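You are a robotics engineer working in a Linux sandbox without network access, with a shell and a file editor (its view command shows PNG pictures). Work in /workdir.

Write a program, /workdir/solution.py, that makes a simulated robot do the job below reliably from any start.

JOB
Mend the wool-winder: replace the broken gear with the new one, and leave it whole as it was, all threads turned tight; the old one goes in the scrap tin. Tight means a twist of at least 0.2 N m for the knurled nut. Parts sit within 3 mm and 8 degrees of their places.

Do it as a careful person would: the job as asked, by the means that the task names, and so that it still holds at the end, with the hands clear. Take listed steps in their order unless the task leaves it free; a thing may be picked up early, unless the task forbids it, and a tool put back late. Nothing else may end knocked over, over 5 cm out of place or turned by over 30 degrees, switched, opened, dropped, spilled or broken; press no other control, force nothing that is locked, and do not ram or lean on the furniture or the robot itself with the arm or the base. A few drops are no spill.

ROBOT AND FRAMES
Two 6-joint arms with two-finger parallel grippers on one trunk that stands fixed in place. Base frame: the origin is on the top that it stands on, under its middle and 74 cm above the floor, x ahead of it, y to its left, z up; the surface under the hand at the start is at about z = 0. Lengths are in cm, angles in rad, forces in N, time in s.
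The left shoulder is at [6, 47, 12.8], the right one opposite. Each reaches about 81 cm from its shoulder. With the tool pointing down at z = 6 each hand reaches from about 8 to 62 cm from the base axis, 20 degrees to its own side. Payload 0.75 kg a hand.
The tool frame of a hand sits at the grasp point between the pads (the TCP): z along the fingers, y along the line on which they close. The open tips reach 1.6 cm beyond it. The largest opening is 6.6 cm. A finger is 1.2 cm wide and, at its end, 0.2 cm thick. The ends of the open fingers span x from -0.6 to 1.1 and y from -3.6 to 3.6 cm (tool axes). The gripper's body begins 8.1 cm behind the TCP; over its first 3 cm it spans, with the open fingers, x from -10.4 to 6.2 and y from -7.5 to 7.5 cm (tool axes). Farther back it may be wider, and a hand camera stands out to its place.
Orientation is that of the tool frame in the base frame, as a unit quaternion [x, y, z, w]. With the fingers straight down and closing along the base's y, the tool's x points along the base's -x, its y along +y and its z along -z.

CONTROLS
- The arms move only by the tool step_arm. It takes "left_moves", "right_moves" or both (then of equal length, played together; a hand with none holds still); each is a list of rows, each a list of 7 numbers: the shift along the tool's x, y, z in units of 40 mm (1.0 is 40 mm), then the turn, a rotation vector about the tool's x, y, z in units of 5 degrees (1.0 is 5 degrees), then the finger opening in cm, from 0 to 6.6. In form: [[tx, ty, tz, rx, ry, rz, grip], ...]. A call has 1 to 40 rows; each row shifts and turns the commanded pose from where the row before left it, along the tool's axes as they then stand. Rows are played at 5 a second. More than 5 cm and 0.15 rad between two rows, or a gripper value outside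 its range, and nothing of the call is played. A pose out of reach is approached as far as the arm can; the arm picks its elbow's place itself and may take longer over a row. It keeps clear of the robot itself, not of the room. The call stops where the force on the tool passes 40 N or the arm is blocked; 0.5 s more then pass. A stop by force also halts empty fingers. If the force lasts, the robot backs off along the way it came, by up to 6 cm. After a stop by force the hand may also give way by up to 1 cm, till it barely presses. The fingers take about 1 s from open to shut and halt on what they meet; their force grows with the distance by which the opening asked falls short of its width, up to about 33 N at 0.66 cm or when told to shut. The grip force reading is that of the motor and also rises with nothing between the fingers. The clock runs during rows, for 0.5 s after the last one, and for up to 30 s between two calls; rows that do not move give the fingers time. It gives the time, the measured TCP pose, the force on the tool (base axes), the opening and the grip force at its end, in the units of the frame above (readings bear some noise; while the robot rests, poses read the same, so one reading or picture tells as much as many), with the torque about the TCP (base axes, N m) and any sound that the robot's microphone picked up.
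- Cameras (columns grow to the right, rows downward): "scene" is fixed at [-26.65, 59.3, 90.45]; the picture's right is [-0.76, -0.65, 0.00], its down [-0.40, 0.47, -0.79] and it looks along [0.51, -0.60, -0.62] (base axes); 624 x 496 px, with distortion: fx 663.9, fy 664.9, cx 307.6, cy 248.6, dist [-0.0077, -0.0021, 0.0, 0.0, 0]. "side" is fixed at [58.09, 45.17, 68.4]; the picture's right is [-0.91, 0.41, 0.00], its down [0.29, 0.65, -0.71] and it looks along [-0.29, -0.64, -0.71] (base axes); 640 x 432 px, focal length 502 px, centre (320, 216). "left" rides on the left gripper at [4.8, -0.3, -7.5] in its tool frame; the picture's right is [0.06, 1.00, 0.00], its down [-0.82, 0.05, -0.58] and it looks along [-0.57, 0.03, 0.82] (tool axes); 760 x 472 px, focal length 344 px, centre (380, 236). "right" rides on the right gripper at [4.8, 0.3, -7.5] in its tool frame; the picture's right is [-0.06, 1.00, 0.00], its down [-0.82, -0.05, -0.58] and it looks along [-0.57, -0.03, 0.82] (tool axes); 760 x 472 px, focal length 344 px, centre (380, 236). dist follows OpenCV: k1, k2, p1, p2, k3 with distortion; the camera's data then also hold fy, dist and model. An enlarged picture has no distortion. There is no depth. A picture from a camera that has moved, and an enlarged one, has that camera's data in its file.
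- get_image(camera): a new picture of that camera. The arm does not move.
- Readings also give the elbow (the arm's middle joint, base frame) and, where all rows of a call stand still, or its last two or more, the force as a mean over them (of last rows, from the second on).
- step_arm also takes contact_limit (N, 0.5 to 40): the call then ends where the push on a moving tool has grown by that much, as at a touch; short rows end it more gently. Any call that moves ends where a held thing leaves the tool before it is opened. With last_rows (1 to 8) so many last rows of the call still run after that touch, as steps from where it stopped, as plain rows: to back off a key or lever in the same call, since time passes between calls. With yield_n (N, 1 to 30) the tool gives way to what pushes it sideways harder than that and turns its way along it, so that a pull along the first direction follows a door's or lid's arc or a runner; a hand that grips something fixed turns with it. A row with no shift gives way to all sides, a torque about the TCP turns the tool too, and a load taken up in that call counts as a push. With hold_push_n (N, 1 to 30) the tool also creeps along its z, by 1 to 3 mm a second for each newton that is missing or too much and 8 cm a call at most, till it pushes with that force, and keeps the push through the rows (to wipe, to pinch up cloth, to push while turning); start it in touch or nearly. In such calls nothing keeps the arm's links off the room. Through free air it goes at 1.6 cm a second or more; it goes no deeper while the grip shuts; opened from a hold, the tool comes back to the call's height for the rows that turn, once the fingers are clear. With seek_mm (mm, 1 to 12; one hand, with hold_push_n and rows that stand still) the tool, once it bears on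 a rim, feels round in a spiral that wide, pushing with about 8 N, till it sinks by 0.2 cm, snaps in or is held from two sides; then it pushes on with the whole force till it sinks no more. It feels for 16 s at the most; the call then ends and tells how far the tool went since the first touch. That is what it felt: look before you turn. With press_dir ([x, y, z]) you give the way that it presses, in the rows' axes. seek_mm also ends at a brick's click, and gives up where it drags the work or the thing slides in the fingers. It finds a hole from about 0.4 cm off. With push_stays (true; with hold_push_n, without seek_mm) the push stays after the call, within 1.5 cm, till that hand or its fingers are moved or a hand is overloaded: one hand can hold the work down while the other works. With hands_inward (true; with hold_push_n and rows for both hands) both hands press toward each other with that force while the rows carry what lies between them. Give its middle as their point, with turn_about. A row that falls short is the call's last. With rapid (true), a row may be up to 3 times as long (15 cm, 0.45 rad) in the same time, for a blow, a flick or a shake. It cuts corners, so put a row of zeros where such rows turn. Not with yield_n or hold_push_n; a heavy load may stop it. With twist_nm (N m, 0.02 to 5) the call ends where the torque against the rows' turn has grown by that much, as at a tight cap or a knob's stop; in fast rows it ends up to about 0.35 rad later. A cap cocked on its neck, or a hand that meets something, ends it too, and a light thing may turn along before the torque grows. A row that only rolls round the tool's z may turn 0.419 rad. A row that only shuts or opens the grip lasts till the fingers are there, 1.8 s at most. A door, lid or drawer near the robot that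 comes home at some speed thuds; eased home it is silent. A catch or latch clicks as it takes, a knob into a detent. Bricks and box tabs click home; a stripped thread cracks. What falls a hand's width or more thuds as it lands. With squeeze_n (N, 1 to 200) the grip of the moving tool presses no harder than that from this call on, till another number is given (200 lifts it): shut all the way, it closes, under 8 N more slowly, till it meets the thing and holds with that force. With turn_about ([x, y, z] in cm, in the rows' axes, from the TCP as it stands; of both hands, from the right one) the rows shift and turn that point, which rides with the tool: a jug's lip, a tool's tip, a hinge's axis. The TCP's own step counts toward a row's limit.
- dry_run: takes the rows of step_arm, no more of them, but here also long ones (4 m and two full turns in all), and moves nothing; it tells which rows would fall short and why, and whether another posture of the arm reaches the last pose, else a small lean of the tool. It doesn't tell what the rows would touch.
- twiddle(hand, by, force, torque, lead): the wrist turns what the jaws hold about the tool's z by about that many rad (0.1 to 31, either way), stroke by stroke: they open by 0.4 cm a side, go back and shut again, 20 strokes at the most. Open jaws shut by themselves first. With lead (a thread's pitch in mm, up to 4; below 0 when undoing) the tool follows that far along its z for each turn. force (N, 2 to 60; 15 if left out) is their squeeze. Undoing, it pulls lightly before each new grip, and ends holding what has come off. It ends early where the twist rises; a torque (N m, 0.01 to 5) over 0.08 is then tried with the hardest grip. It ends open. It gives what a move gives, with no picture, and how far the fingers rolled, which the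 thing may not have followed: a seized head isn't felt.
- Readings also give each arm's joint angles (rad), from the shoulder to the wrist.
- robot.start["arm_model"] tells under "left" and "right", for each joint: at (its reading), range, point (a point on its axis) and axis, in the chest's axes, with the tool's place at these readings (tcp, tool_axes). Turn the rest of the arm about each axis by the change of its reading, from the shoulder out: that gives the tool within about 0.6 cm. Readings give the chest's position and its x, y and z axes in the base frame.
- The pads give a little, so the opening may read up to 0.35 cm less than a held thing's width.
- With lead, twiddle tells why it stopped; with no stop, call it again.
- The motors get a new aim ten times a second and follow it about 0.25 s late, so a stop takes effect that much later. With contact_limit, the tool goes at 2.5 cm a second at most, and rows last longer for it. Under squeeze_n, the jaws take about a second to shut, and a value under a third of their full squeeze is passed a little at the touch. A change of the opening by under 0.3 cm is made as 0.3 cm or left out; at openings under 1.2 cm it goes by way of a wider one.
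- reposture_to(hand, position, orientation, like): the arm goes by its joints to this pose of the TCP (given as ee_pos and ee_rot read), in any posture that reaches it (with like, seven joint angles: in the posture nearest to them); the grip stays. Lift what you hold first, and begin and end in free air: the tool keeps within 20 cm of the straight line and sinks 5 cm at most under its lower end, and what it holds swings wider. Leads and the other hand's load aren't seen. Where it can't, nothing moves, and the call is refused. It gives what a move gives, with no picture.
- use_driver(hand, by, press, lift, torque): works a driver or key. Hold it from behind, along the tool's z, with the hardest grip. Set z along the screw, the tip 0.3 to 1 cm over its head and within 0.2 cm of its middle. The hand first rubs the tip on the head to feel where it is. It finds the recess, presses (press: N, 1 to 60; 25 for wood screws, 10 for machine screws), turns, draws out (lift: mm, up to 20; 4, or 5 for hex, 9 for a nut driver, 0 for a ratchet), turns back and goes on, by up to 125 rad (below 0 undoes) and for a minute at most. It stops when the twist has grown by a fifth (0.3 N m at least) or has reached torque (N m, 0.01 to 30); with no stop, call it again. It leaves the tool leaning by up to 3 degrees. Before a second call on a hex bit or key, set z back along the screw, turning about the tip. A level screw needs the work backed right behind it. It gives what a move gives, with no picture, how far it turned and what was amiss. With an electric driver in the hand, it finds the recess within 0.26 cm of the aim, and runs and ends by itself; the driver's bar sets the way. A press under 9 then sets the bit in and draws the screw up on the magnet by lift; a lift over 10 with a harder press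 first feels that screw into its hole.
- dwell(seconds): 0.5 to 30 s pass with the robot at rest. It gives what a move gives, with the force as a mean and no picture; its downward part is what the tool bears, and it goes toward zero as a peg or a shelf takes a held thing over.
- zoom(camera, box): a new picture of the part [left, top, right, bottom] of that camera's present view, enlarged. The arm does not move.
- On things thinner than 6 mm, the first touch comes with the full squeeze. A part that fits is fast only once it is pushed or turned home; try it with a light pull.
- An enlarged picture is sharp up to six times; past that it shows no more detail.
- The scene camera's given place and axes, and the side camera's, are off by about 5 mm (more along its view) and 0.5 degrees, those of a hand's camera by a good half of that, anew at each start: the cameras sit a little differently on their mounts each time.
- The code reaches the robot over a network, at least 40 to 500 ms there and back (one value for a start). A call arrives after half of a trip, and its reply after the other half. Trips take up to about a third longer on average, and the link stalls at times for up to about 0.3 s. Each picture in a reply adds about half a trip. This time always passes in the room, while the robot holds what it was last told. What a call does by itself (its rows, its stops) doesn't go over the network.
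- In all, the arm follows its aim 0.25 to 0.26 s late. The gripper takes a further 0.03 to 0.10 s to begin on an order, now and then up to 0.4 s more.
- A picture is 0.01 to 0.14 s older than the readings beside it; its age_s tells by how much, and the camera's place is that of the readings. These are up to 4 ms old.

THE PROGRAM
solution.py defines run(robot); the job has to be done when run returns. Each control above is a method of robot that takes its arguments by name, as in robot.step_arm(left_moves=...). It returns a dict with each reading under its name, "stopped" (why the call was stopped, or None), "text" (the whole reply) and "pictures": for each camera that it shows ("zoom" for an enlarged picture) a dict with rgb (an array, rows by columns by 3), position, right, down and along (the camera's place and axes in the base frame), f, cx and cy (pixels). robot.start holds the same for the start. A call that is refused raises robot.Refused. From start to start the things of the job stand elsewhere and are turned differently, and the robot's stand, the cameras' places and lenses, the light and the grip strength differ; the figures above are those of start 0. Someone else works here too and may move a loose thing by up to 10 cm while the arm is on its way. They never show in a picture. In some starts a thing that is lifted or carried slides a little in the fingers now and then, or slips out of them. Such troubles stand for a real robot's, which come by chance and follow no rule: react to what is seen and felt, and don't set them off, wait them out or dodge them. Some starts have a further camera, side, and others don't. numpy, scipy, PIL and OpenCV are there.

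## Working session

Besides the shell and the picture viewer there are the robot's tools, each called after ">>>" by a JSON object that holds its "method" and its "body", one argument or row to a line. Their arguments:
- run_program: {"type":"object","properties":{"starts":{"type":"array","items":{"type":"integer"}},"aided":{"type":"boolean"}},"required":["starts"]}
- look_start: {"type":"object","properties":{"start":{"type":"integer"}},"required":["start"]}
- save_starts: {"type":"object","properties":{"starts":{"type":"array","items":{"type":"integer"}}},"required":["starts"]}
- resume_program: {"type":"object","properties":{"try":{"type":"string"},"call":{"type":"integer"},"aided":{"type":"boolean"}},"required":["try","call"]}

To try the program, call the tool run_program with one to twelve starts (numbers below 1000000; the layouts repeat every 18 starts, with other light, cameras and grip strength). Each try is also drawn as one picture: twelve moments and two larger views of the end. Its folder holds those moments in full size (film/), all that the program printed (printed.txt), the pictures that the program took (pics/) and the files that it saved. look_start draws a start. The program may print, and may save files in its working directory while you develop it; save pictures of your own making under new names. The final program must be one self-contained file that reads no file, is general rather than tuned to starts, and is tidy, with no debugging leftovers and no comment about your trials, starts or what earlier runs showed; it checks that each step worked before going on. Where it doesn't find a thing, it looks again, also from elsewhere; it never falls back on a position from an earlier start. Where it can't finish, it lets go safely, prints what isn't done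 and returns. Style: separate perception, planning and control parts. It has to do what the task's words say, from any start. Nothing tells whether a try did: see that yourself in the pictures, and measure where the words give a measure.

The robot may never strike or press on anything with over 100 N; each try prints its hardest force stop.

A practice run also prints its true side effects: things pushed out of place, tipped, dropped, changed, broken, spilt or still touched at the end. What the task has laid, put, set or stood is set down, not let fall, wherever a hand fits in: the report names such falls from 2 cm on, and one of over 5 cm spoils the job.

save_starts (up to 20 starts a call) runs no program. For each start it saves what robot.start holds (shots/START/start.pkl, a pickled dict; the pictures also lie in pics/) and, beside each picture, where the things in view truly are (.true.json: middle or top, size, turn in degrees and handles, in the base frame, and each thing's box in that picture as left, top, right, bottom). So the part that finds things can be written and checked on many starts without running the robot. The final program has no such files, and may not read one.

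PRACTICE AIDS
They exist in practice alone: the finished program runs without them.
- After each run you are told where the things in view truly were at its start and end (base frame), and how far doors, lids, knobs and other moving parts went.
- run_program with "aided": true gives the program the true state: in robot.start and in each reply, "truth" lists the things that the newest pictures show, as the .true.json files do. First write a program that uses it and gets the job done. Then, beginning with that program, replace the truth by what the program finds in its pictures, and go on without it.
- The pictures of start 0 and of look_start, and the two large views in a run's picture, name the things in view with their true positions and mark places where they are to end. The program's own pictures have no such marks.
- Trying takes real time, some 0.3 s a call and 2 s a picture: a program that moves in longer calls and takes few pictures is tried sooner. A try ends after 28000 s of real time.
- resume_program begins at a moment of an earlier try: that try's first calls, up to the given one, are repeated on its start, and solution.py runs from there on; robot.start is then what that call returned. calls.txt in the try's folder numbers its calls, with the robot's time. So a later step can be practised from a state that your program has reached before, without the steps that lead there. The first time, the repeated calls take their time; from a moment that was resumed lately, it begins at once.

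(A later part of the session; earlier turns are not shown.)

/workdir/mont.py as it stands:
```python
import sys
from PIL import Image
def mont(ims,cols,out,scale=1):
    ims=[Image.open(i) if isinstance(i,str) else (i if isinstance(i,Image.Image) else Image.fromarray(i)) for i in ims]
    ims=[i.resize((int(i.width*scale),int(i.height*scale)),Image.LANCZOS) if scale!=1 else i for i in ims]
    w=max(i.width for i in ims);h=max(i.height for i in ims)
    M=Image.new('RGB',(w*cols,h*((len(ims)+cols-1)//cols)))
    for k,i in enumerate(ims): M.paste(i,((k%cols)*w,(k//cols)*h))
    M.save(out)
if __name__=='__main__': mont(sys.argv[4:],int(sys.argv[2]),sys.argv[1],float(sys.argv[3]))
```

```bash
cd /workdir && cat src/i_arm.py
```

```text
# ======================================================================================
# Control: one arm
# ======================================================================================

JOINT_SCATTER = np.array([1.3, 2.2, 2.0, 2.5, 2.0, 2.5]) / 1000
JOINT_LAG = np.array([[-4, -27, -10, -4, -4, -4], [4, 9, 10, 4, 4, 4]]) / 1000   # when turning back, and on
LAG_SPREAD = np.array([14, 40, 30, 14, 14, 14]) / 1000
JOINT_STIFFNESS = np.array([170, 265, 230, 60, 60, 16])     # N m / rad
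SAG = 0.5
EXACT, FINE, ROUGH = (0.04, 0.1, 0.01), (0.06, 0.15, 0.01), (0.15, 0.3, 0.02)   # sideways, in height, in angle


def joints_to_move(jacobian, miss, within):
    """The joint turns that best remove a miss. Each joint that breaks free lands a little off, so few are used."""
    scale = 1 / np.array([within[0], within[0], within[1], within[2], within[2], within[2]])
    weighted, wanted = jacobian * scale[:, None], miss * scale
    best, best_cost = np.zeros(6), np.inf
    for pattern in range(1, 64):
        used = np.array([pattern >> j & 1 for j in range(6)], bool)
        turns = np.zeros(6)
        turns[used] = np.linalg.lstsq(weighted[:, used], wanted, rcond=None)[0]
        cost = np.sum((weighted @ turns - wanted) ** 2) + np.sum((weighted * JOINT_SCATTER)[:, used] ** 2)
        if cost < best_cost:
            best, best_cost = turns, cost
    return best


def is_within(miss, within, factor=1.0):
    return np.all(np.array([np.hypot(*miss[:2]), abs(miss[2]), np.linalg.norm(miss[3:])]) < np.multiply(within, factor))


class Link:
    """The robot and its latest readings."""

    def __init__(self, robot):
        self.robot, self.readings, self.sounds, self.arms = robot, dict(robot.start), [], []

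    def call(self, name, **arguments):
        try:
            reply = getattr(self.robot, name)(**arguments)
        except self.robot.Refused as refusal:
            raise Trouble(f"refused: {refusal}")
        self.readings.update(reply)
        self.sounds += str(reply.get("heard", "")).replace(",", " ").split()
        return reply


class Arm:
    """Moves one hand to true poses, allowing for joint friction and for the error of its readings."""

    def __init__(self, link, side):
        self.link, self.side = link, side
        link.arms.append(self)
        start = link.robot.start
        self.chain = Chain(start["arm_model"][side], Pose(start["chest position"], np.transpose(start["chest axes"])))
        self.command, self.grip, self.lag = self.read(), OPEN, JOINT_LAG.copy()
        self.nominal_mount = self.read().inv() @ View(start["pictures"][side]).camera
        self.mount = self.nominal_mount
        self.error, self.fixed_at = np.zeros(6), None
        self.push, self.strain = 0.0, np.zeros(6)         # the force that it is told to push with, and the joints' share
        self.load = self.hold = self.first_hold = None    # the part in the hand, and its pose in the tool's frame

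    def reading(self, name):
        return self.link.readings[f"{self.side}_{name}"]

    @property
    def gap(self):
        return self.reading("finger_gap")

    @property
    def force(self):
        return np.array(self.reading("contact_force"))

    @property
    def twist(self):
        """The torque with which the hand turns something clockwise."""
        return -self.read().R[:, 2] @ self.reading("ft_torque")

    def holds(self, part):
        return self.grip < self.gap and abs(self.gap - part.width) < 0.3 + 0.12 * part.width

    def read(self):
        return Pose(self.reading("ee_pos"), Rotation.from_quat(self.reading("ee_rot")).as_matrix())

    @property
    def pose(self):
        return displaced(self.read(), self.error)

    def as_read(self, pose):
        return displaced(pose, -self.error)

    def jacobian(self):
        return self.chain.forward(np.array(self.reading("joint angles"))[Chain.JOINTS])[1]

    @property
    def focus(self):
        """The point in the tool's frame that has to be placed well."""
        return self.hold.p if self.load else PINCH

    def miss(self, goal):
        pose = self.pose
        return np.r_[goal(self.focus) - pose(self.focus), rotvec(goal.R @ pose.R.T)]

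    def look(self):
        view = View(self.link.call("get_image", camera=self.side)["pictures"][self.side])
        view.read = view.camera @ self.nominal_mount.inv()
        view.tool = displaced(view.read, self.error)
        view.camera = view.tool @ self.mount
        hide_fingers(view, view.tool, self.gap)
        return view

    def calibrate_mount(self):
        view = View(self.link.call("get_image", camera=self.side)["pictures"][self.side])
        self.mount, share = find_mount(view, self.nominal_mount, self.gap)
        return share > 0.6

    def doubt(self):
        """How far the hand may be from where it is thought to be."""
        if self.fixed_at is None:
            return 2.0
        change = difference(self.read(), self.fixed_at)
        return min(0.15 + 0.03 * np.linalg.norm(change[:3]) + 0.1 * np.linalg.norm(change[3:]), 0.8)

    def correct(self, view, motion):
        """Take note that a picture was taken from a pose that differs by motion from the one believed."""
        view.camera, view.tool = motion @ view.camera, motion @ view.tool
        self.error, self.fixed_at = difference(view.tool, view.read), view.read
        if self.load:
            self.load.pose = view.screens[-1].pose = view.tool @ self.hold

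    def play(self, rows, end, **options):
        """Play rows that bring the commanded pose to end. Tells whether they were stopped by the twist."""
        for first in range(0, len(rows), 40):
            reply = self.link.call("step_arm", **{self.side + "_moves": rows[first:first + 40]}, **options)
            if reply["stopped"] or "out of reach" in reply["text"]:
                for arm in self.link.arms if reply["stopped"] else [self]:
                    arm.command, arm.push, arm.strain = arm.read(), 0.0, np.zeros(6)
                if reply["stopped"] and "twist_nm" in options:
                    return True
                raise Trouble(reply["stopped"] or "a pose is out of reach")
        self.command = end
        return False

    def row(self, shift=(0, 0, 0), turn=(0, 0, 0)):
        return [*(float(s) / 4 for s in shift), *(float(t) / 5 for t in np.degrees(turn)), float(self.grip)]

    def send(self, commands, step):
        rows, at = [], self.command
        for command in commands:
            turn = rotvec(at.R.T @ command.R)
            count = int(np.ceil(max(np.linalg.norm(command.p - at.p) / step, np.linalg.norm(turn) / 0.145) - 1e-6))
            rows += [self.row((at.R @ rot(turn * k / count)).T @ (command.p - at.p) / count, turn / count)
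                     for k in range(count)]
            at = command
        self.play(rows or [self.row()], at)

    def travel(self, route):
        self.push, self.strain = 0.0, np.zeros(6)
        self.send([self.as_read(pose).shifted(SAG * UP) for pose in route], step=3.2)

    def nudge(self, goal, within=FINE, step=0.8, free=True, push=0.0):
        """A short straight move, with each joint commanded past its goal by what its friction holds back.

        For a push, upwards or else downwards, the joints are also strained so that no sideways force comes with it.
        """
        start, jacobian = self.read(), self.jacobian()
        at_focus = jacobian + np.r_[np.cross(jacobian[3:].T, start.R @ self.focus).T, np.zeros((3, 6))]
        needed = joints_to_move(at_focus, self.miss(goal), within)
        ahead, middle = np.linalg.solve(jacobian, difference(self.command, start)) - self.strain, self.lag.mean(0)
        still = middle + 0.6 * (np.clip(ahead, *self.lag) - middle)
        lead = np.where(needed == 0, still, np.where(needed > 0, self.lag[1], self.lag[0]))
        self.push, self.strain = abs(push), push * at_focus[2] / 100 / JOINT_STIFFNESS
        commands = [displaced(start, jacobian @ (needed + lead + self.strain))]
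        if free and np.linalg.norm((jacobian @ needed)[:3]) > 0.6:
            commands.insert(0, displaced(start, jacobian @ (middle + 0.8 * (lead - middle))))
        self.send(commands, step)
        if free:
            ahead = np.linalg.solve(self.jacobian(), difference(self.command, self.read()))
            for j in np.flatnonzero(needed):
                way = int(needed[j] > 0)
                change = np.clip(ahead[j] - self.lag[way, j], -0.02, 0.02)
                self.lag[way, j] += 0.4 * change
                self.lag[:, j] += 0.15 * change
            self.lag = np.clip(self.lag, JOINT_LAG - LAG_SPREAD, JOINT_LAG + LAG_SPREAD)

    def settle(self, goal, within=FINE, tries=6):
        """Nudge through free air until the hand is close to a pose."""
        for attempt in range(tries):
            if is_within(self.miss(goal), within, 1 + 0.08 * attempt):
                return
            self.nudge(goal, within)

    def relax(self):
        """Stop pushing on whatever the hand touches."""
        self.push, self.strain = 0.0, np.zeros(6)
        self.send([displaced(self.read(), self.jacobian() @ self.lag.mean(0))], step=1.0)

    def back_off(self):
        """Leave what the fingers touch or stand round, going back along them."""
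        self.relax()
        lifted = self.pose.shifted(0.7 * UP)
        self.travel([lifted, within_reach(self, backed_off(lifted, BACK_OFF - 1))])

    def slide(self, distance, stride, force=4, line=None, resume=False):
        """Go straight up, or down for a negative distance. Tells whether the hand got there.

        While it is free it keeps to line. Where it is held back it gives way sideways and pushes, up to force.
        """
        way, push, R = np.sign(distance), self.push * resume, (line or self.pose).R
        end = self.pose(self.focus)[2] + distance
        for _ in range(40):
            at = self.pose(self.focus)
            lead = min(way * (end - at[2]), 0.2 if push else stride)
            if way * (end - at[2]) < 0.1:
                return True
            aim = np.array([*(line(self.focus) if line and not push else at)[:2], at[2] + way * lead])
            self.nudge(Pose(aim - R @ self.focus, R), (0.06, 0.08, 0.012), free=False, push=way * push)
            gain = way * (self.pose(self.focus)[2] - at[2])
            if gain > max(0.35 * lead, 0.15):
                push = max(push - 10 * max(gain - 0.2, 0), 0.0)
            elif push >= force or np.linalg.norm(self.force) > 34:
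                break
            else:
                push = min(push + (4 if push else 1.5), force)
        return False

    def wiggle(self, radius, twist):
        """Circle the command sideways, and rock it about the vertical, keeping up the push."""
        middle, about = self.command, self.command(self.focus)
        ring = [middle.turned(twist * np.sin(angle) * UP, about).shifted(radius * rot_z(angle)[:, 0])
                for angle in circle(8)]
        self.send(ring + [middle], step=1.0)

    @property
    def roll(self):
        return self.chain.posture(self.command)[2]

    def roll_to(self, roll, per_row=0.41, **options):
        """Turn the last joint alone. Tells whether the twist stopped it."""
        turn = self.roll - roll
        count = max(1, int(np.ceil(abs(turn) / per_row)))
        return self.play([self.row(turn=(0, 0, turn / count))] * count, self.command @ flat(0, 0, 0, turn), **options)

    def set_grip(self, gap, **options):
        self.grip = gap
        self.play([self.row()], self.command, **options)
```

```bash
cd /workdir && cat src/j_skills.py src/z_job.py
```

```text
# ======================================================================================
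# Control: the skills of the two arms
# ======================================================================================

STROKE, NUT_GAP = 2.8, 3.6      # a stroke on a nut runs between these rolls of the wrist; the opening between strokes
TIGHT = 0.28                    # N m
FEEL = [(0.0, 0.0)] * 2 + [radius * rot_z(angle)[:2, 0] for radius, first in ((0.12, 0.0), (0.22, 0.6))
                           for angle in first + circle(5) * 2]


class Hands:
    """Takes, carries, fits and turns the parts."""

    def __init__(self, robot):
        self.link, self.bench = Link(robot), Bench()
        self.arms = [Arm(self.link, "left"), Arm(self.link, "right")]
        self.eyes = Eyes(self.link, self.arms, self.bench)
        self.at_work = list(self.arms)

    def other(self, arm):
        return self.arms[arm is self.arms[0]]

    def fly(self, arm, goal, alone=True):
        """Go through free air to a pose, or to just above it. The other arm makes way first."""
        other = self.other(arm)
        if alone:
            self.rest(other)
        if arm not in self.at_work:
            self.at_work.append(arm)
        arm.travel(plan_route(arm, goal, self.bench.things() + [hand_at(other.pose, other.gap)]))

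    def rest(self, arm):
        if arm in self.at_work:
            self.fly(arm, resting_pose(arm), alone=False)
            self.at_work.remove(arm)

    def line_up(self, arm, thing, goal, within=FINE):
        """Look at a thing and correct until the hand is at goal(), a pose that depends on what is seen."""
        for attempt in range(6):
            self.eyes.watch(arm, thing)
            miss = arm.miss(goal())
            if is_within(miss, within, 1.6 + 0.3 * attempt):
                return
            arm.settle(goal(), within if np.linalg.norm(miss[:3]) < 1.5 else ROUGH)
        raise Trouble("the hand does not come to rest where it should")

    def hunt(self, thing):
        """Look for a thing where it was last, and then all over the board."""
        bench, last = self.bench, thing.pose
        grid = [bench.board.pose([x, y, BOARD_Z]) for x in np.arange(-30, 31, 15) for y in (-22, -11, -1)]
        for spot in [last.p] + sorted(grid, key=lambda spot: np.linalg.norm(spot - last.p)):
            arm = nearer(self.arms, spot)
            arm.grip = arm.grip if arm.load else OPEN
            self.fly(arm, viewpoint(arm, spot, 13))
            thing.pose = flat(*spot[:2], BOARD_Z, last.yaw)
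            if self.eyes.locate(self.eyes.look(arm), thing, radius=13, least=0.6):
                return
        thing.pose = last
        raise Trouble("a thing is nowhere to be seen")

    # ---- taking ----

    def reach_for(self, arm, part, grasp, gap):
        """Bring the open fingers round a part."""
        def above():
            return (part.pose @ grasp).shifted((part.top - part.tips + 0.6) * UP)

        arm.grip = gap
        self.fly(arm, above())
        self.line_up(arm, part, above)
        tool = part.pose @ grasp
        arm.slide(tool.p[2] - arm.pose.p[2], stride=0.9, line=tool)
        if arm.pose.p[2] > tool.p[2] + 0.35:
            raise Trouble(f"the fingers do not get round the {part.name}")

    def grip(self, arm, part, squeeze=None):
        arm.set_grip(0.0, squeeze_n=squeeze or part.squeeze)
        if not arm.holds(part):
            raise Trouble(f"the fingers have missed the {part.name}")

    def withdraw(self, arm, part):
        """Raise the open fingers above a part."""
        arm.slide(part.top - part.tips + 0.7, stride=2.0, force=8, line=arm.pose)

    def take(self, part, move):
        arm, screwed = move.arm, part.fit == "thread" and part.place == "seat"
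        if screwed:
            self.loosen(arm, part)
        self.reach_for(arm, part, move.grasp, opening(part))
        hold, top = arm.pose.inv() @ part.pose, arm.pose.p[2] + rise_from(part)
        hold.p[1] = 0.0
        self.grip(arm, part)
        if move.hold:
            self.pull_off(arm, part, move.hold)
        elif screwed:
            self.lift_nut(arm, part)
        for _ in range(3):
            if arm.slide(max(top - arm.pose.p[2], 0.0), stride=0.7, force=8):
                break
            arm.wiggle(0.4, 0.03)
        else:
            raise Trouble(f"the {part.name} does not come free")
        if not arm.holds(part):
            raise Trouble(f"the {part.name} has stayed behind")
        arm.load, arm.hold, arm.first_hold, part.place = part, hold, hold, "hand"
        self.bench.reserved.pop(part, None)
        self.eyes.look(arm)
        if move.hold:
            self.rest(self.other(arm))

    def press_with_tips(self, arm, pose, force):
        """Come to a pose on the winder along the shut fingers, and press down there."""
        arm.grip = 0.0
        self.fly(arm, backed_off(pose, BACK_OFF).shifted(0.8 * UP), alone=False)
        self.line_up(arm, self.bench.base, lambda: backed_off(pose, BACK_OFF / 2).shifted(0.8 * UP), ROUGH)
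        self.line_up(arm, self.bench.base, lambda: pose.shifted(0.5 * UP), ROUGH)
        arm.slide(-2.5, stride=0.4, force=force, line=pose)

    def pull_off(self, arm, part, hold):
        """Pull a gripped part off its shaft while the other hand keeps the winder down."""
        helper, start = self.other(arm), arm.pose.p[2]
        self.press_with_tips(helper, hold, 20)
        self.link.sounds.clear()
        while "pop" not in self.link.sounds and arm.pose.p[2] < start + 1.6:
            if not arm.slide(0.4, stride=0.2, force=30, resume=True):
                break
        free = "pop" in self.link.sounds or (arm.force[2] > -14 and arm.pose.p[2] > start + 1.0)
        if not free:
            arm.relax()
        helper.back_off()
        if not free:
            raise Trouble(f"the {part.name} does not come off")

    # ---- putting ----

    def put(self, arm, target):
        part = arm.load

        def tool(height, aside=(0.0, 0.0)):
            pose = target.pose.shifted([*aside, height])
            if part.teeth and target.place == "seat":
                now = (arm.pose @ arm.hold).yaw - pose.yaw
                pose = pose @ flat(0, 0, 0, now + wrap(self.bench.mesh() - now, part.teeth.pitch))
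            return pose @ arm.hold.inv()

        if target.place == "tin":
            self.fly(arm, tool(9.0))
            self.eyes.watch(arm, target.anchor)
        self.fly(arm, tool(target.clear + 0.6))
        if target.entry:
            if target.clear > target.entry:
                self.line_up(arm, target.anchor, lambda: tool(target.clear + 0.5), ROUGH)
            self.insert(arm, target, tool)
        else:
            self.eyes.look(arm)
            arm.settle(tool(target.clear + 0.3), ROUGH, tries=3)
            arm.slide(tool(-1.2).p[2] - arm.pose.p[2], stride=0.4, line=tool(0.0))
            if self.height(arm, target) > 1.0:
                raise Trouble(f"something is in the way of the {part.name}")
        self.release(arm, target)

    def height(self, arm, target):
        return (arm.pose @ arm.hold).p[2] - target.pose.p[2]

    def insert(self, arm, target, tool):
        """Lower a part onto its pin or into its hole; where it catches, lift it and try a little to the side."""
        over = target.entry + 0.25
        for aside in FEEL:
            self.line_up(arm, target.anchor, lambda: tool(over, aside), EXACT)
            arm.slide(target.entry - 0.5 - self.height(arm, target), stride=0.4)
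            self.eyes.watch(arm, target.anchor)
            if self.height(arm, target) < target.entry - 0.22 and self.bring_home(arm, target):
                return
            arm.slide(over + 0.2 - self.height(arm, target), stride=0.5, force=8)
        raise Trouble(f"the {arm.load.name} does not go in")

    def bring_home(self, arm, target):
        """Push a part that has entered all the way down, shaking it where it sticks."""
        part = arm.load
        for shake in (0.0, 0.3, 0.5, 0.7):
            if shake:
                arm.wiggle(shake, 0.1 if part.teeth else 0.02)
            arm.slide(-self.height(arm, target) - 0.8, stride=0.4, force=30 if part.fit == "push" else 4 + 8 * shake,
                      resume=shake > 0)
            self.eyes.watch(arm, target.anchor)
            if self.height(arm, target) < 0.2:
                return True
        return False

    def release(self, arm, target):
        part = arm.load
        arm.relax()
        part.pose, part.place, arm.load = arm.pose @ arm.hold, target.place, None
        arm.set_grip(opening(part, target.place))
        self.withdraw(arm, part)
        self.eyes.watch(arm, part)

    # ---- nuts ----

    def reach_for_stroke(self, arm, nut, roll):
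        yaw = arm.chain.bearing(nut.pose.p) + roll
        self.reach_for(arm, nut, grasp_on(nut, yaw - nut.pose.yaw, 0.0), NUT_GAP)
        self.centre_on(arm, nut)

    def swing_back(self, arm, nut, roll):
        arm.set_grip(NUT_GAP)
        arm.roll_to(roll)
        self.centre_on(arm, nut)

    def centre_on(self, arm, nut):
        """Bring the wrist's axis onto that of the nut, so that a stroke does not drag the winder."""
        self.eyes.watch(arm, nut)
        arm.settle(nut.pose @ grasp_on(nut, yaw_and_lean(arm.pose)[0] - nut.pose.yaw, 0.0), (0.08, 0.15, 0.015), tries=4)

    def loosen(self, arm, nut):
        """Undo a nut until it no longer rises."""
        self.reach_for_stroke(arm, nut, -STROKE)
        for _ in range(9):
            last = self.bench.height(nut) > NUT_FREE - 0.1
            self.grip(arm, nut)
            arm.roll_to(STROKE)
            if last:
                break
            self.swing_back(arm, nut, -STROKE)
        arm.set_grip(NUT_GAP)
        self.withdraw(arm, nut)

    def lift_nut(self, arm, nut):
        """Lift a gripped nut a little, and see that the winder does not come with it."""
        start, seated = arm.pose, nut.pose
        arm.slide(0.5, stride=0.25)
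        nut.pose = seated.shifted(arm.pose.p - start.p)
        self.eyes.watch(arm, self.bench.base)
        if arm.pose.p[2] < start.p[2] + 0.22:
            nut.pose = seated
            raise Trouble(f"the {nut.name} is still on its thread")

    def tighten(self, nut):
        """Run a nut down with a light grip, and then turn it tight."""
        arm = nearer(self.arms, nut.pose.p)
        self.reach_for_stroke(arm, nut, STROKE)
        for _ in range(11):
            self.grip(arm, nut, squeeze=8)
            if arm.roll_to(-STROKE + 0.5, twist_nm=0.1) and self.is_tight(arm, nut):
                break
            self.swing_back(arm, nut, STROKE)
        else:
            raise Trouble(f"the {nut.name} does not get tight")
        arm.set_grip(NUT_GAP)
        self.withdraw(arm, nut)
        self.eyes.watch(arm, nut)
        if self.bench.height(nut) > 0.22:
            raise Trouble(f"the {nut.name} has jammed above the bridge")

    def is_tight(self, arm, nut):
        """Turn on in small steps with the full grip. Tells whether the twist has risen to what is asked for."""
        self.grip(arm, nut)
        while arm.roll > -STROKE:
            arm.roll_to(arm.roll - 0.02)
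            if arm.twist > TIGHT:
                arm.relax()
                return True
        return False


# ======================================================================================
# The job
# ======================================================================================

STEPS = [("cone", "board"), ("guide", "holder"), ("turntable", "board"), ("crank", "board"), ("crank's nut", "board"),
         ("guide's nut", "board"), ("bridge", "board"), ("broken gear", "tin"), ("new gear", "seat"), ("bridge", "seat"),
         ("crank's nut", "seat"), ("guide's nut", "seat"), ("crank's nut", "tight"), ("guide's nut", "tight"),
         ("guide", "seat"), ("crank", "seat"), ("turntable", "seat"), ("cone", "seat")]
WORDS = {"board": "take the {} off", "holder": "take the {} out", "tin": "put the {} in the scrap tin",
         "seat": "fit the {}", "tight": "tighten the {}"}


class Job:
    """Runs the steps in their order, and puts right what goes wrong on the way."""

    def __init__(self, robot):
        self.hands = Hands(robot)
        self.bench, self.arms, self.eyes = self.hands.bench, self.hands.arms, self.hands.eyes
        self.missing, self.steps = [], list(STEPS)

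    def insist(self, action, *arguments):
        for attempt in range(7):
            try:
                if attempt:
                    self.recover(set_down=attempt % 2 == 0)
                self.find_missing()
                return action(*arguments)
            except Trouble as trouble:
                print(f"Trouble: {trouble}.")
                if isinstance(trouble, Lost) and trouble.thing not in self.missing:
                    self.missing.append(trouble.thing)
        raise Trouble("too many attempts have failed")

    def recover(self, set_down):
        """Bring the hands clear of what they touch. A part that is still held is kept, or set down to be taken anew."""
        for arm in sorted(self.hands.at_work, key=lambda arm: arm.gap):
            part = arm.load
            if part and not arm.holds(part):
                part.pose, part.place, arm.load = arm.pose @ arm.hold, None, None
                self.missing.append(part)
            if arm.load:
                arm.relax()
                arm.slide(2.0, stride=0.7, force=8)
            else:
                if arm.grip < arm.gap - 0.5:
                    arm.relax()
                    arm.set_grip(min(OPEN, arm.gap + 1.0))
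                arm.back_off()
        for arm in self.arms:
            if arm.load and set_down:
                self.put_held(arm, "board")

    def find_missing(self):
        while self.missing:
            thing = self.missing[0]
            if isinstance(thing, Part):
                thing.place = None
            self.hands.hunt(thing)
            if isinstance(thing, Part):
                thing.place = "board"
            self.missing.pop(0)

    def get_ready(self):
        for arm in self.arms:
            seen = arm.calibrate_mount()
            arm.travel(arm.chain.between(arm.pose, resting_pose(arm)))
            if not (seen or arm.calibrate_mount()):
                raise Trouble("a hand's camera does not show its fingers")
        self.hands.at_work.clear()
        self.eyes.survey()
        for arm in self.arms:
            self.hands.fly(arm, viewpoint(arm, self.bench.base.pose([-5.0, 0.0, 0.0]), 18))
            self.eyes.watch(arm, self.bench.base)
        self.missing.append(self.bench.parts["new gear"])
        self.find_missing()
        reserve_room(self.bench, self.arms)

    def put_held(self, arm, place):
        """Put what an arm holds at a place, or else on the board."""
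        for where, relay in ((place, False), (place, place != "board"), ("board", False)):
            _, target = plan_onward(self.bench, arm, self.hands.other(arm), arm.load, arm.hold.inv(), where, relay)
            if target:
                return self.hands.put(arm, target)
        raise Trouble(f"there is no room for the {arm.load.name}")

    def bring(self, part, place):
        for _ in range(4):
            if part.place == place and (place != "seat" or self.bench.height(part) < part.rest + 0.25):
                return
            if part.place == "hand":
                self.put_held(self.arms[self.arms[1].load is part], place)
            else:
                move = plan_move(self.bench, self.arms, part, place)
                self.hands.take(part, move)
                self.hands.put(move.arm, move.target)
        raise Trouble(f"the {part.name} does not stay where it is put")

    def do_next_step(self):
        name, goal = self.steps[0]
        if goal == "tight":
            self.insist(self.hands.tighten, self.bench.parts[name])
        else:
            self.insist(self.bring, self.bench.parts[name], goal)
        self.steps.pop(0)

    def finish(self):
        """Let go of anything that is still held, and take the hands away."""
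        if self.steps:
            self.recover(set_down=True)
        for arm in self.arms:
            arm.grip = arm.grip if arm.load else OPEN
            self.hands.rest(arm)


def run(robot):
    job = Job(robot)
    try:
        job.insist(job.get_ready)
        while job.steps:
            job.do_next_step()
    except Trouble as trouble:
        print(f"Giving up: {trouble}. Not done: " + "; ".join(WORDS[goal].format(name) for name, goal in job.steps))
    try:
        job.finish()
    except Trouble as trouble:
        print(f"The hands could not be cleared: {trouble}.")
    if not job.steps:
        print("The winder is mended.")
```

```bash
cd /workdir && cat dev/hooks.py dbg.py sub.py; ls runs; nproc
```

```text
import pickle as _pk, time as _t, traceback as _tb
np.set_printoptions(precision=2,suppress=True,linewidth=220)
CALLS=[0]; _LOG=open('log.txt','w'); VIEWS=[]; JOB=[None]
def log(*a): print('#%d'%CALLS[0],*a,file=_LOG,flush=True)
_call=Link.call
def _logged(self,name,**kw):
    CALLS[0]+=1; r=_call(self,name,**kw)
    extra=[l for l in r['text'].split('\n') if not any(l.startswith(k) for k in ('time:','left_','right_','chest ','left joints','right joints','taken','stops so far')) and l!=r['stopped']]
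    if name not in('get_image','zoom') and (extra or r['stopped']): log('   !!',name,{k:v for k,v in kw.items() if 'moves' not in k},'|',r['stopped'],'|',' / '.join(extra))
    return r
Link.call=_logged
TRUE={'cone':'winding cone','guide':'yarn guide','turntable':'push-on turntable','crank':'push-on crank',"crank's nut":'knurled nut',"guide's nut":'knurled nut','bridge':'bridge plate','broken gear':'broken gear','new gear':'new gear'}
def truth(link,name=None):
    T=[t for t in link.readings.get('truth',[]) if 'centre' in t]
    return T if name is None else [t for t in T if t['name']==name]
_REF={}
def true_base(link):
    T={t['name']:t for t in truth(link)}
    if 'winder base' in T:
        b=T['winder base']; c=np.array(b['centre']); k=(c[0],c[1],b['yaw'])
        if _REF.get('k')!=k:
            yaw=np.radians(b['yaw'])
            if 'large gear' in T and 'small gear' in T:
                d=np.array(T['small gear']['centre'])-T['large gear']['centre']; yaw+=np.clip(wrap(np.arctan2(d[1],d[0])-yaw),-.006,.006)
            _REF.update(k=k,W=flat(c[0],c[1],0,yaw))
        _REF['tilt']=b['tilt']
    return _REF.get('W')
def versus(link,bench,part):
    W=true_base(link); T=truth(link,TRUE.get(getattr(part,'name',''),'scrap tin' if part is bench.tin else '-'))
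    if W is None or not T: return ''
    M=bench.base.pose@W.inv(); mid=part.pose(part.middle); t=min(T,key=lambda t:np.linalg.norm(M(t['centre'])-mid))
    return 'est-true %s true_in_W %s yaw %.0f/%.0f tilt %.0f/%s'%(bench.base.pose.R.T@(mid-M(t['centre'])),W.inv()(t['centre']),np.degrees(wrap(part.pose.yaw-bench.base.pose.yaw)),np.degrees(wrap(np.radians(t['yaw'])-W.yaw)),np.degrees(part.pose.lean),t['tilt'])
_FITS=[]
_fo=fit_outline
def fit_outline(*a,**k):
    f=_fo(*a,**k); _FITS.append(f); return f
def _q():
    s=' '.join('%.2f/%d'%(f.share,f.count) for f in _FITS[:7]); _FITS.clear(); return '['+s+']'
def _wrap(cls,name,after=None,before=None):
    f=getattr(cls,name)
    def g(self,*a,**k):
        if before: before(self,*a,**k)
        n=CALLS[0]
        try: r=f(self,*a,**k)
        except Trouble as t:
            if not getattr(t,'told',0): t.told=1; log('   TROUBLE in',name,t,_q())
            raise
        if after: after(self,r,n,*a,**k)
        return r
    setattr(cls,name,g)
def _moved(b):
    k=tuple(b.base.pose.p); r=_REF.get('b')!=k; _REF['b']=k; return r
def _pp(P): return (P.p,P.R)
def _keep(self,v,n,arm):
    b=self.bench; VIEWS.append(dict(n=CALLS[0],side=arm.side,gap=arm.gap,v=[v],load=arm.load and arm.load.name,first_hold=arm.first_hold and _pp(arm.first_hold),before=_pp(v.tool),mount=_pp(arm.mount),truth=truth(self.link),given=list(self.link.readings['pictures'][arm.side]['position'])))
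    if len(VIEWS)>1: _close(VIEWS[-2])
    _snap(b)
def _snap(b):
    if VIEWS and 'v' in VIEWS[-1]:
        d=VIEWS[-1]; v=d['v'][0]; d.update(camera=_pp(v.camera),tool=_pp(v.tool),parts={k:(_pp(p.pose),p.place) for k,p in b.parts.items()},fixed={k:_pp(getattr(b,k).pose) for k in('base','board','rails','leaflet','holder','tin')})
def _close(d): d.pop('v',None)
_al=Arm.look
def _look(self):
    v=_al(self); _FITS.clear(); _keep(JOB[0].eyes,v,0,self); return v
Arm.look=_look
_wrap(Eyes,'measure_load',lambda s,r,n,arm,v:(_snap(s.bench),log('   load',_q(),'hold',arm.hold.p,'d',arm.hold.p-arm.first_hold.p,'gap',arm.gap)))
_wrap(Eyes,'fix',lambda s,r,n,arm,v:(_snap(s.bench),log('   fix',arm.side[0],_q(),arm.error[:3],np.degrees(arm.error[3:]),versus(s.link,s.bench,arm.load) if arm.load else '','base %s %.1f'%(s.bench.base.pose.p[:2],np.degrees(s.bench.base.pose.yaw)) if _moved(s.bench) else '','BASE TILT %s'%_REF['tilt'] if true_base(s.link) and _REF.get('tilt') else '')))
_wrap(Eyes,'locate',lambda s,r,n,v,t,**k:(_snap(s.bench),log('   locate',getattr(t,'name','tin' if t is s.bench.tin else 'holder'),r,_q(),t.pose.p,versus(s.link,s.bench,t))))
_wrap(Eyes,'locate_on_seat',lambda s,r,n,v,t:(_snap(s.bench),log('   on_seat',t.name,r,_q(),'h %.2f'%s.bench.height(t),versus(s.link,s.bench,t))))
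_wrap(Eyes,'read_mesh',lambda s,r,n,v:log('   mesh %.1f |%.2f|'%(np.degrees(s.bench.mesh()),abs(s.bench.mesh_votes)),[(t['name'][0],t['yaw']) for t in truth(s.link) if t['name'] in('large gear','small gear','winder base')]))
_wrap(Eyes,'survey',lambda s,r,n:log('survey',s.bench.base.pose.p,np.degrees(s.bench.base.pose.yaw),'gear',s.bench.parts['new gear'].pose.p))
_wrap(Arm,'calibrate_mount',lambda s,r,n:log('mount',s.side,r,_q(),s.mount.p-s.nominal_mount.p))
_wrap(Arm,'settle',lambda s,r,n,goal,*a,**k:CALLS[0]>n and log('   settle',CALLS[0]-n,s.miss(goal)[:3],'%.1fdeg'%np.degrees(np.linalg.norm(s.miss(goal)[3:]))))
_Z={}
_wrap(Arm,'slide',lambda s,r,n,d,*a,**k:log('   slide',s.side[0],'%.2f'%d,r,CALLS[0]-n,'moved',s.pose(s.focus)-_Z['p'],'push %.0f'%s.push,'F',s.force,'gap',s.gap),lambda s,*a,**k:_Z.update(p=s.pose(s.focus)))
_wrap(Arm,'nudge',lambda s,r,n,*a,**k:abs(k.get('push',0))>4 and log('      push',s.side[0],k['push'],s.pose(s.focus)-_Z['q'],s.force),lambda s,*a,**k:_Z.update(q=s.pose(s.focus)))
_wrap(Arm,'wiggle',lambda s,r,n,*a:log('   wiggle',a,s.pose(s.focus)-_Z['p'],s.force),lambda s,*a,**k:_Z.update(p=s.pose(s.focus)))
_wrap(Arm,'roll_to',lambda s,r,n,*a,**k:log('   roll %.2f'%s.chain.posture(s.read())[2],r,'lag %.3f'%(s.chain.posture(s.read())[2]-s.roll),'twist %.2f'%s.twist,s.force,s.gap,s.reading('grasp_force')))
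_wrap(Arm,'set_grip',lambda s,r,n,g,**k:log('   grip',g,s.gap,s.reading('grasp_force'),s.force))
_wrap(Arm,'travel',lambda s,r,n,route:log('   travel',s.side[0],route[-1].p,'top %.1f'%max(p.p[2] for p in route),'miss',s.pose.p-route[-1].p,'t',s.link.readings['time']))
_wrap(Hands,'take',None,lambda s,p,m:log(' take',p.name,'from',p.place,m.arm.side,'pitch %.0f'%np.degrees(np.arccos(np.clip(-m.grasp.R[2,2],-1,1))),'->',m.target.place,m.target.pose.p))
_wrap(Hands,'put',None,lambda s,a,t:log(' put',a.load.name,t.place))
for _n in('hunt','loosen','tighten','pull_off','release','line_up','reach_for','insert','grip','lift_nut'):
    _wrap(Hands,_n,None,(lambda nm:lambda s,*a,**k:log('  '+nm))(_n) if _n in('hunt','loosen','tighten','pull_off','release') else None)
class _P(_pk.Pickler):
    def persistent_id(self,o):
        if isinstance(o,type) and globals().get(o.__name__) is o and o.__module__==Pose.__module__: return o.__name__
        if isinstance(o,Link): return '@link'
def save(job,tag=''):
    _P(open('state_%d.pkl'%CALLS[0],'wb')).dump(job); log('== checkpoint',tag,'time',job.hands.link.readings['time'],'cpu %.0f'%_t.process_time()); dump()
def load(robot,run,n):
    link=Link(robot)
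    class U(_pk.Unpickler):
        def persistent_load(self,k): return link if k=='@link' else globals()[k]
    CALLS[0]=n; job=U(open('/workdir/runs/%s/state_%d.pkl'%(run,n),'rb')).load(); JOB[0]=job
    new=make_parts(); link.arms=list(job.arms)
    for a in job.arms: a.__dict__.setdefault('push',0.); a.__dict__.setdefault('strain',np.zeros(6))
    for k,p in job.bench.parts.items():
        pose,place=p.pose,p.place; p.__dict__.update(new[k].__dict__); p.pose,p.place=pose,place
    for k,solids in (('base',base_solids()),('tin',tin_solids()),('holder',HOLDER)):
        b=getattr(job.bench,k); b.__dict__.update(Body(solids,b.pose).__dict__)
    return job
def dump(): _pk.dump([{k:x for k,x in d.items() if k!='v'} for d in VIEWS],open('views.pkl','wb'))
def drive(job,count=99,patience=3):
    JOB[0]=job; seen=[0]; _rec=Job.recover
    def rec(self,*a,**k):
        seen[0]+=1; log('RECOVER',a,k)
        if seen[0]>patience: raise KeyboardInterrupt
        return _rec(self,*a,**k)
    Job.recover=rec
    try:
        if CALLS[0]==0: job.insist(job.get_ready); save(job,'ready')
        while job.steps and count:
            step=job.steps[0]; log('STEP',step); job.do_next_step(); save(job,str(step)); count-=1
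        if not job.steps: job.finish(); print('finished')
    except BaseException as e:
        log(_tb.format_exc()); print('ended at',job.steps[:1],repr(e))
    finally: dump(); print('calls',CALLS[0],'recoveries',seen[0])
import glob,pickle,sys,json,time
import numpy as np, cv2
for _f in sorted(glob.glob('/workdir/src/[a-y]_*.py')): exec(compile(open(_f).read(),_f,'exec'))
from mont import mont
import os
if os.path.exists('/workdir/v/a.png'): os.remove('/workdir/v/a.png')
np.set_printoptions(precision=2,suppress=True,linewidth=160)
def overlay(view,bodies,scale=2,box=None,spacing=0.15,gamma=1.0,at=None,half=120):
    im=(255*(view.rgb/255)**gamma).astype('uint8')
    im=cv2.resize(im,None,fx=scale,fy=scale,interpolation=cv2.INTER_CUBIC)
    for k,b in enumerate(bodies):
        if not any(s.edges and s.colour for s in b.solids): continue
        P=outline(view.camera.p,[b],[x for x in bodies if x is not b],spacing)[0]; px=view.pixels(P); px=px[view.sees(px)]
        for u in (px+.5)*scale-.5:
            cv2.circle(im,(int(round(u[0])),int(round(u[1]))),1 if scale>1.4 else 0,[(255,0,255),(0,255,255),(0,0,255),(255,0,0)][k%4],-1)
    if at is not None:
        c=np.clip(view.pixels(np.array(at,float)),half,(view.width-half,view.height-half)); box=[c[0]-half,c[1]-half,c[0]+half,c[1]+half]
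    if box: im=im[int(box[1]*scale):int(box[3]*scale),int(box[0]*scale):int(box[2]*scale)]
    return im
def truth_pose(T):
    T={t['name']:t for t in T if 'centre' in t}
    a,b=np.array(T['large gear']['centre']),np.array(T['yarn guide']['centre'])
    c=T['winder base']['centre']
    return flat(c[0],c[1],0,np.arctan2(*(b-a)[1::-1]))
def old_views(run):
    D=pickle.load(open(glob.glob(f'/workdir/runs/{run}*/log.pkl')[0],'rb')); out=[]
    for d in D['views']:
        v=View(d['pic']); v.n=d['n']; v.side=d['side']; v.gap=d['gap']; v.mount=Pose(*d['mount']); v.camera=Pose(*d['camera']); v.read=Pose(*d['read']); v.note=d.get('note')
        hide_fingers(v,v.camera@v.mount.inv(),v.gap); out.append(v)
    return out
def shot(s): return pickle.load(open(f'/workdir/shots/{s}/start.pkl','rb'))
def shot_truth(s):
    T=[]
    for c in ('scene','side','left','right'):
        try: T+=json.load(open(f'/workdir/shots/{s}/pics/000_{c}.true.json'))['things']
        except FileNotFoundError: pass
    return T
def shot_layout(s):
    T=shot_truth(s); D={t['name']:t for t in T if 'centre' in t}
    tin=[t for t in T if t['name']=='scrap tin'][0]; tin=flat(*tin.get('centre',tin.get('top'))[:2],0,np.radians(tin['yaw']))
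    b=D.get('winder board'); B=flat(*b['centre'][:2],0,np.radians(b['yaw'])) if b else tin@flat(22.5,-.5,0)
    return truth_pose(T),B,tin,D

from PIL import Image
class Run:
    """views of a new-style run: R=Run('018_start12'); v,b=R.view(n)"""
    def __init__(s,run):
        s.dir=glob.glob(f'/workdir/runs/{run}*')[0]; s.D={d['n']:d for d in pickle.load(open(s.dir+'/views.pkl','rb'))}; s.pics=[]
        for f in sorted(glob.glob(s.dir+'/pics/*_left.json')+glob.glob(s.dir+'/pics/*_right.json'),key=lambda f:int(f.split('/')[-1].split('_')[0])):
            if 'true' not in f: s.pics.append((f,json.load(open(f))))
        k=0
        for n,d in s.D.items():
            for j in range(k,len(s.pics)):
                if (np.abs(np.array(s.pics[j][1]['position'])-d['given']).max()<.011 if 'given' in d else j>=4): d['file']=s.pics[j]; k=j+1; break
    def view(s,n):
        n=max(k for k in s.D if k<=n); d=s.D[n]; f,j=d['file']; v=View(dict(j,rgb=np.array(Image.open(f[:-5]+'.png').convert('RGB'))))
        v.n=n; v.d=d; v.camera=Pose(*d['camera']); v.tool=Pose(*d['tool']); v.gap=d['gap']; hide_fingers(v,v.tool,v.gap); b=Bench(); v.screens=[]
        for k,p in d['fixed'].items(): getattr(b,k).pose=Pose(*p)
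        for k,(p,place) in d['parts'].items(): b.parts[k].pose=Pose(*p); b.parts[k].place=place
        v.load=b.parts.get(d['load']); return v,b
    def draw(s,n,scale=1,**k):
        v,b=s.view(n); im=overlay(v,b.things()+([v.load] if v.load else []),scale,**k).copy(); cv2.putText(im,str(v.n),(5,22),0,.7,(255,255,0),2); return im
def sub(f,a,b,n=1):
    f='/workdir/'+f; s=open(f).read(); assert s.count(a)>=1,(f,a); open(f,'w').write(s.replace(a,b) if n==0 else s.replace(a,b,n))
002_start1
003_start1
004_start0
004_start4
005_start12
006_start12
007_start4
008_start4
009_start4
010_start4
011_start4
012_start4
013_start4
014_start10
014_start12
014_start4
015_start12
016_start12
017_start12
018_start12
018_start3
018_start4
019_start3
019_start4
019_start9
020_start3
2
```

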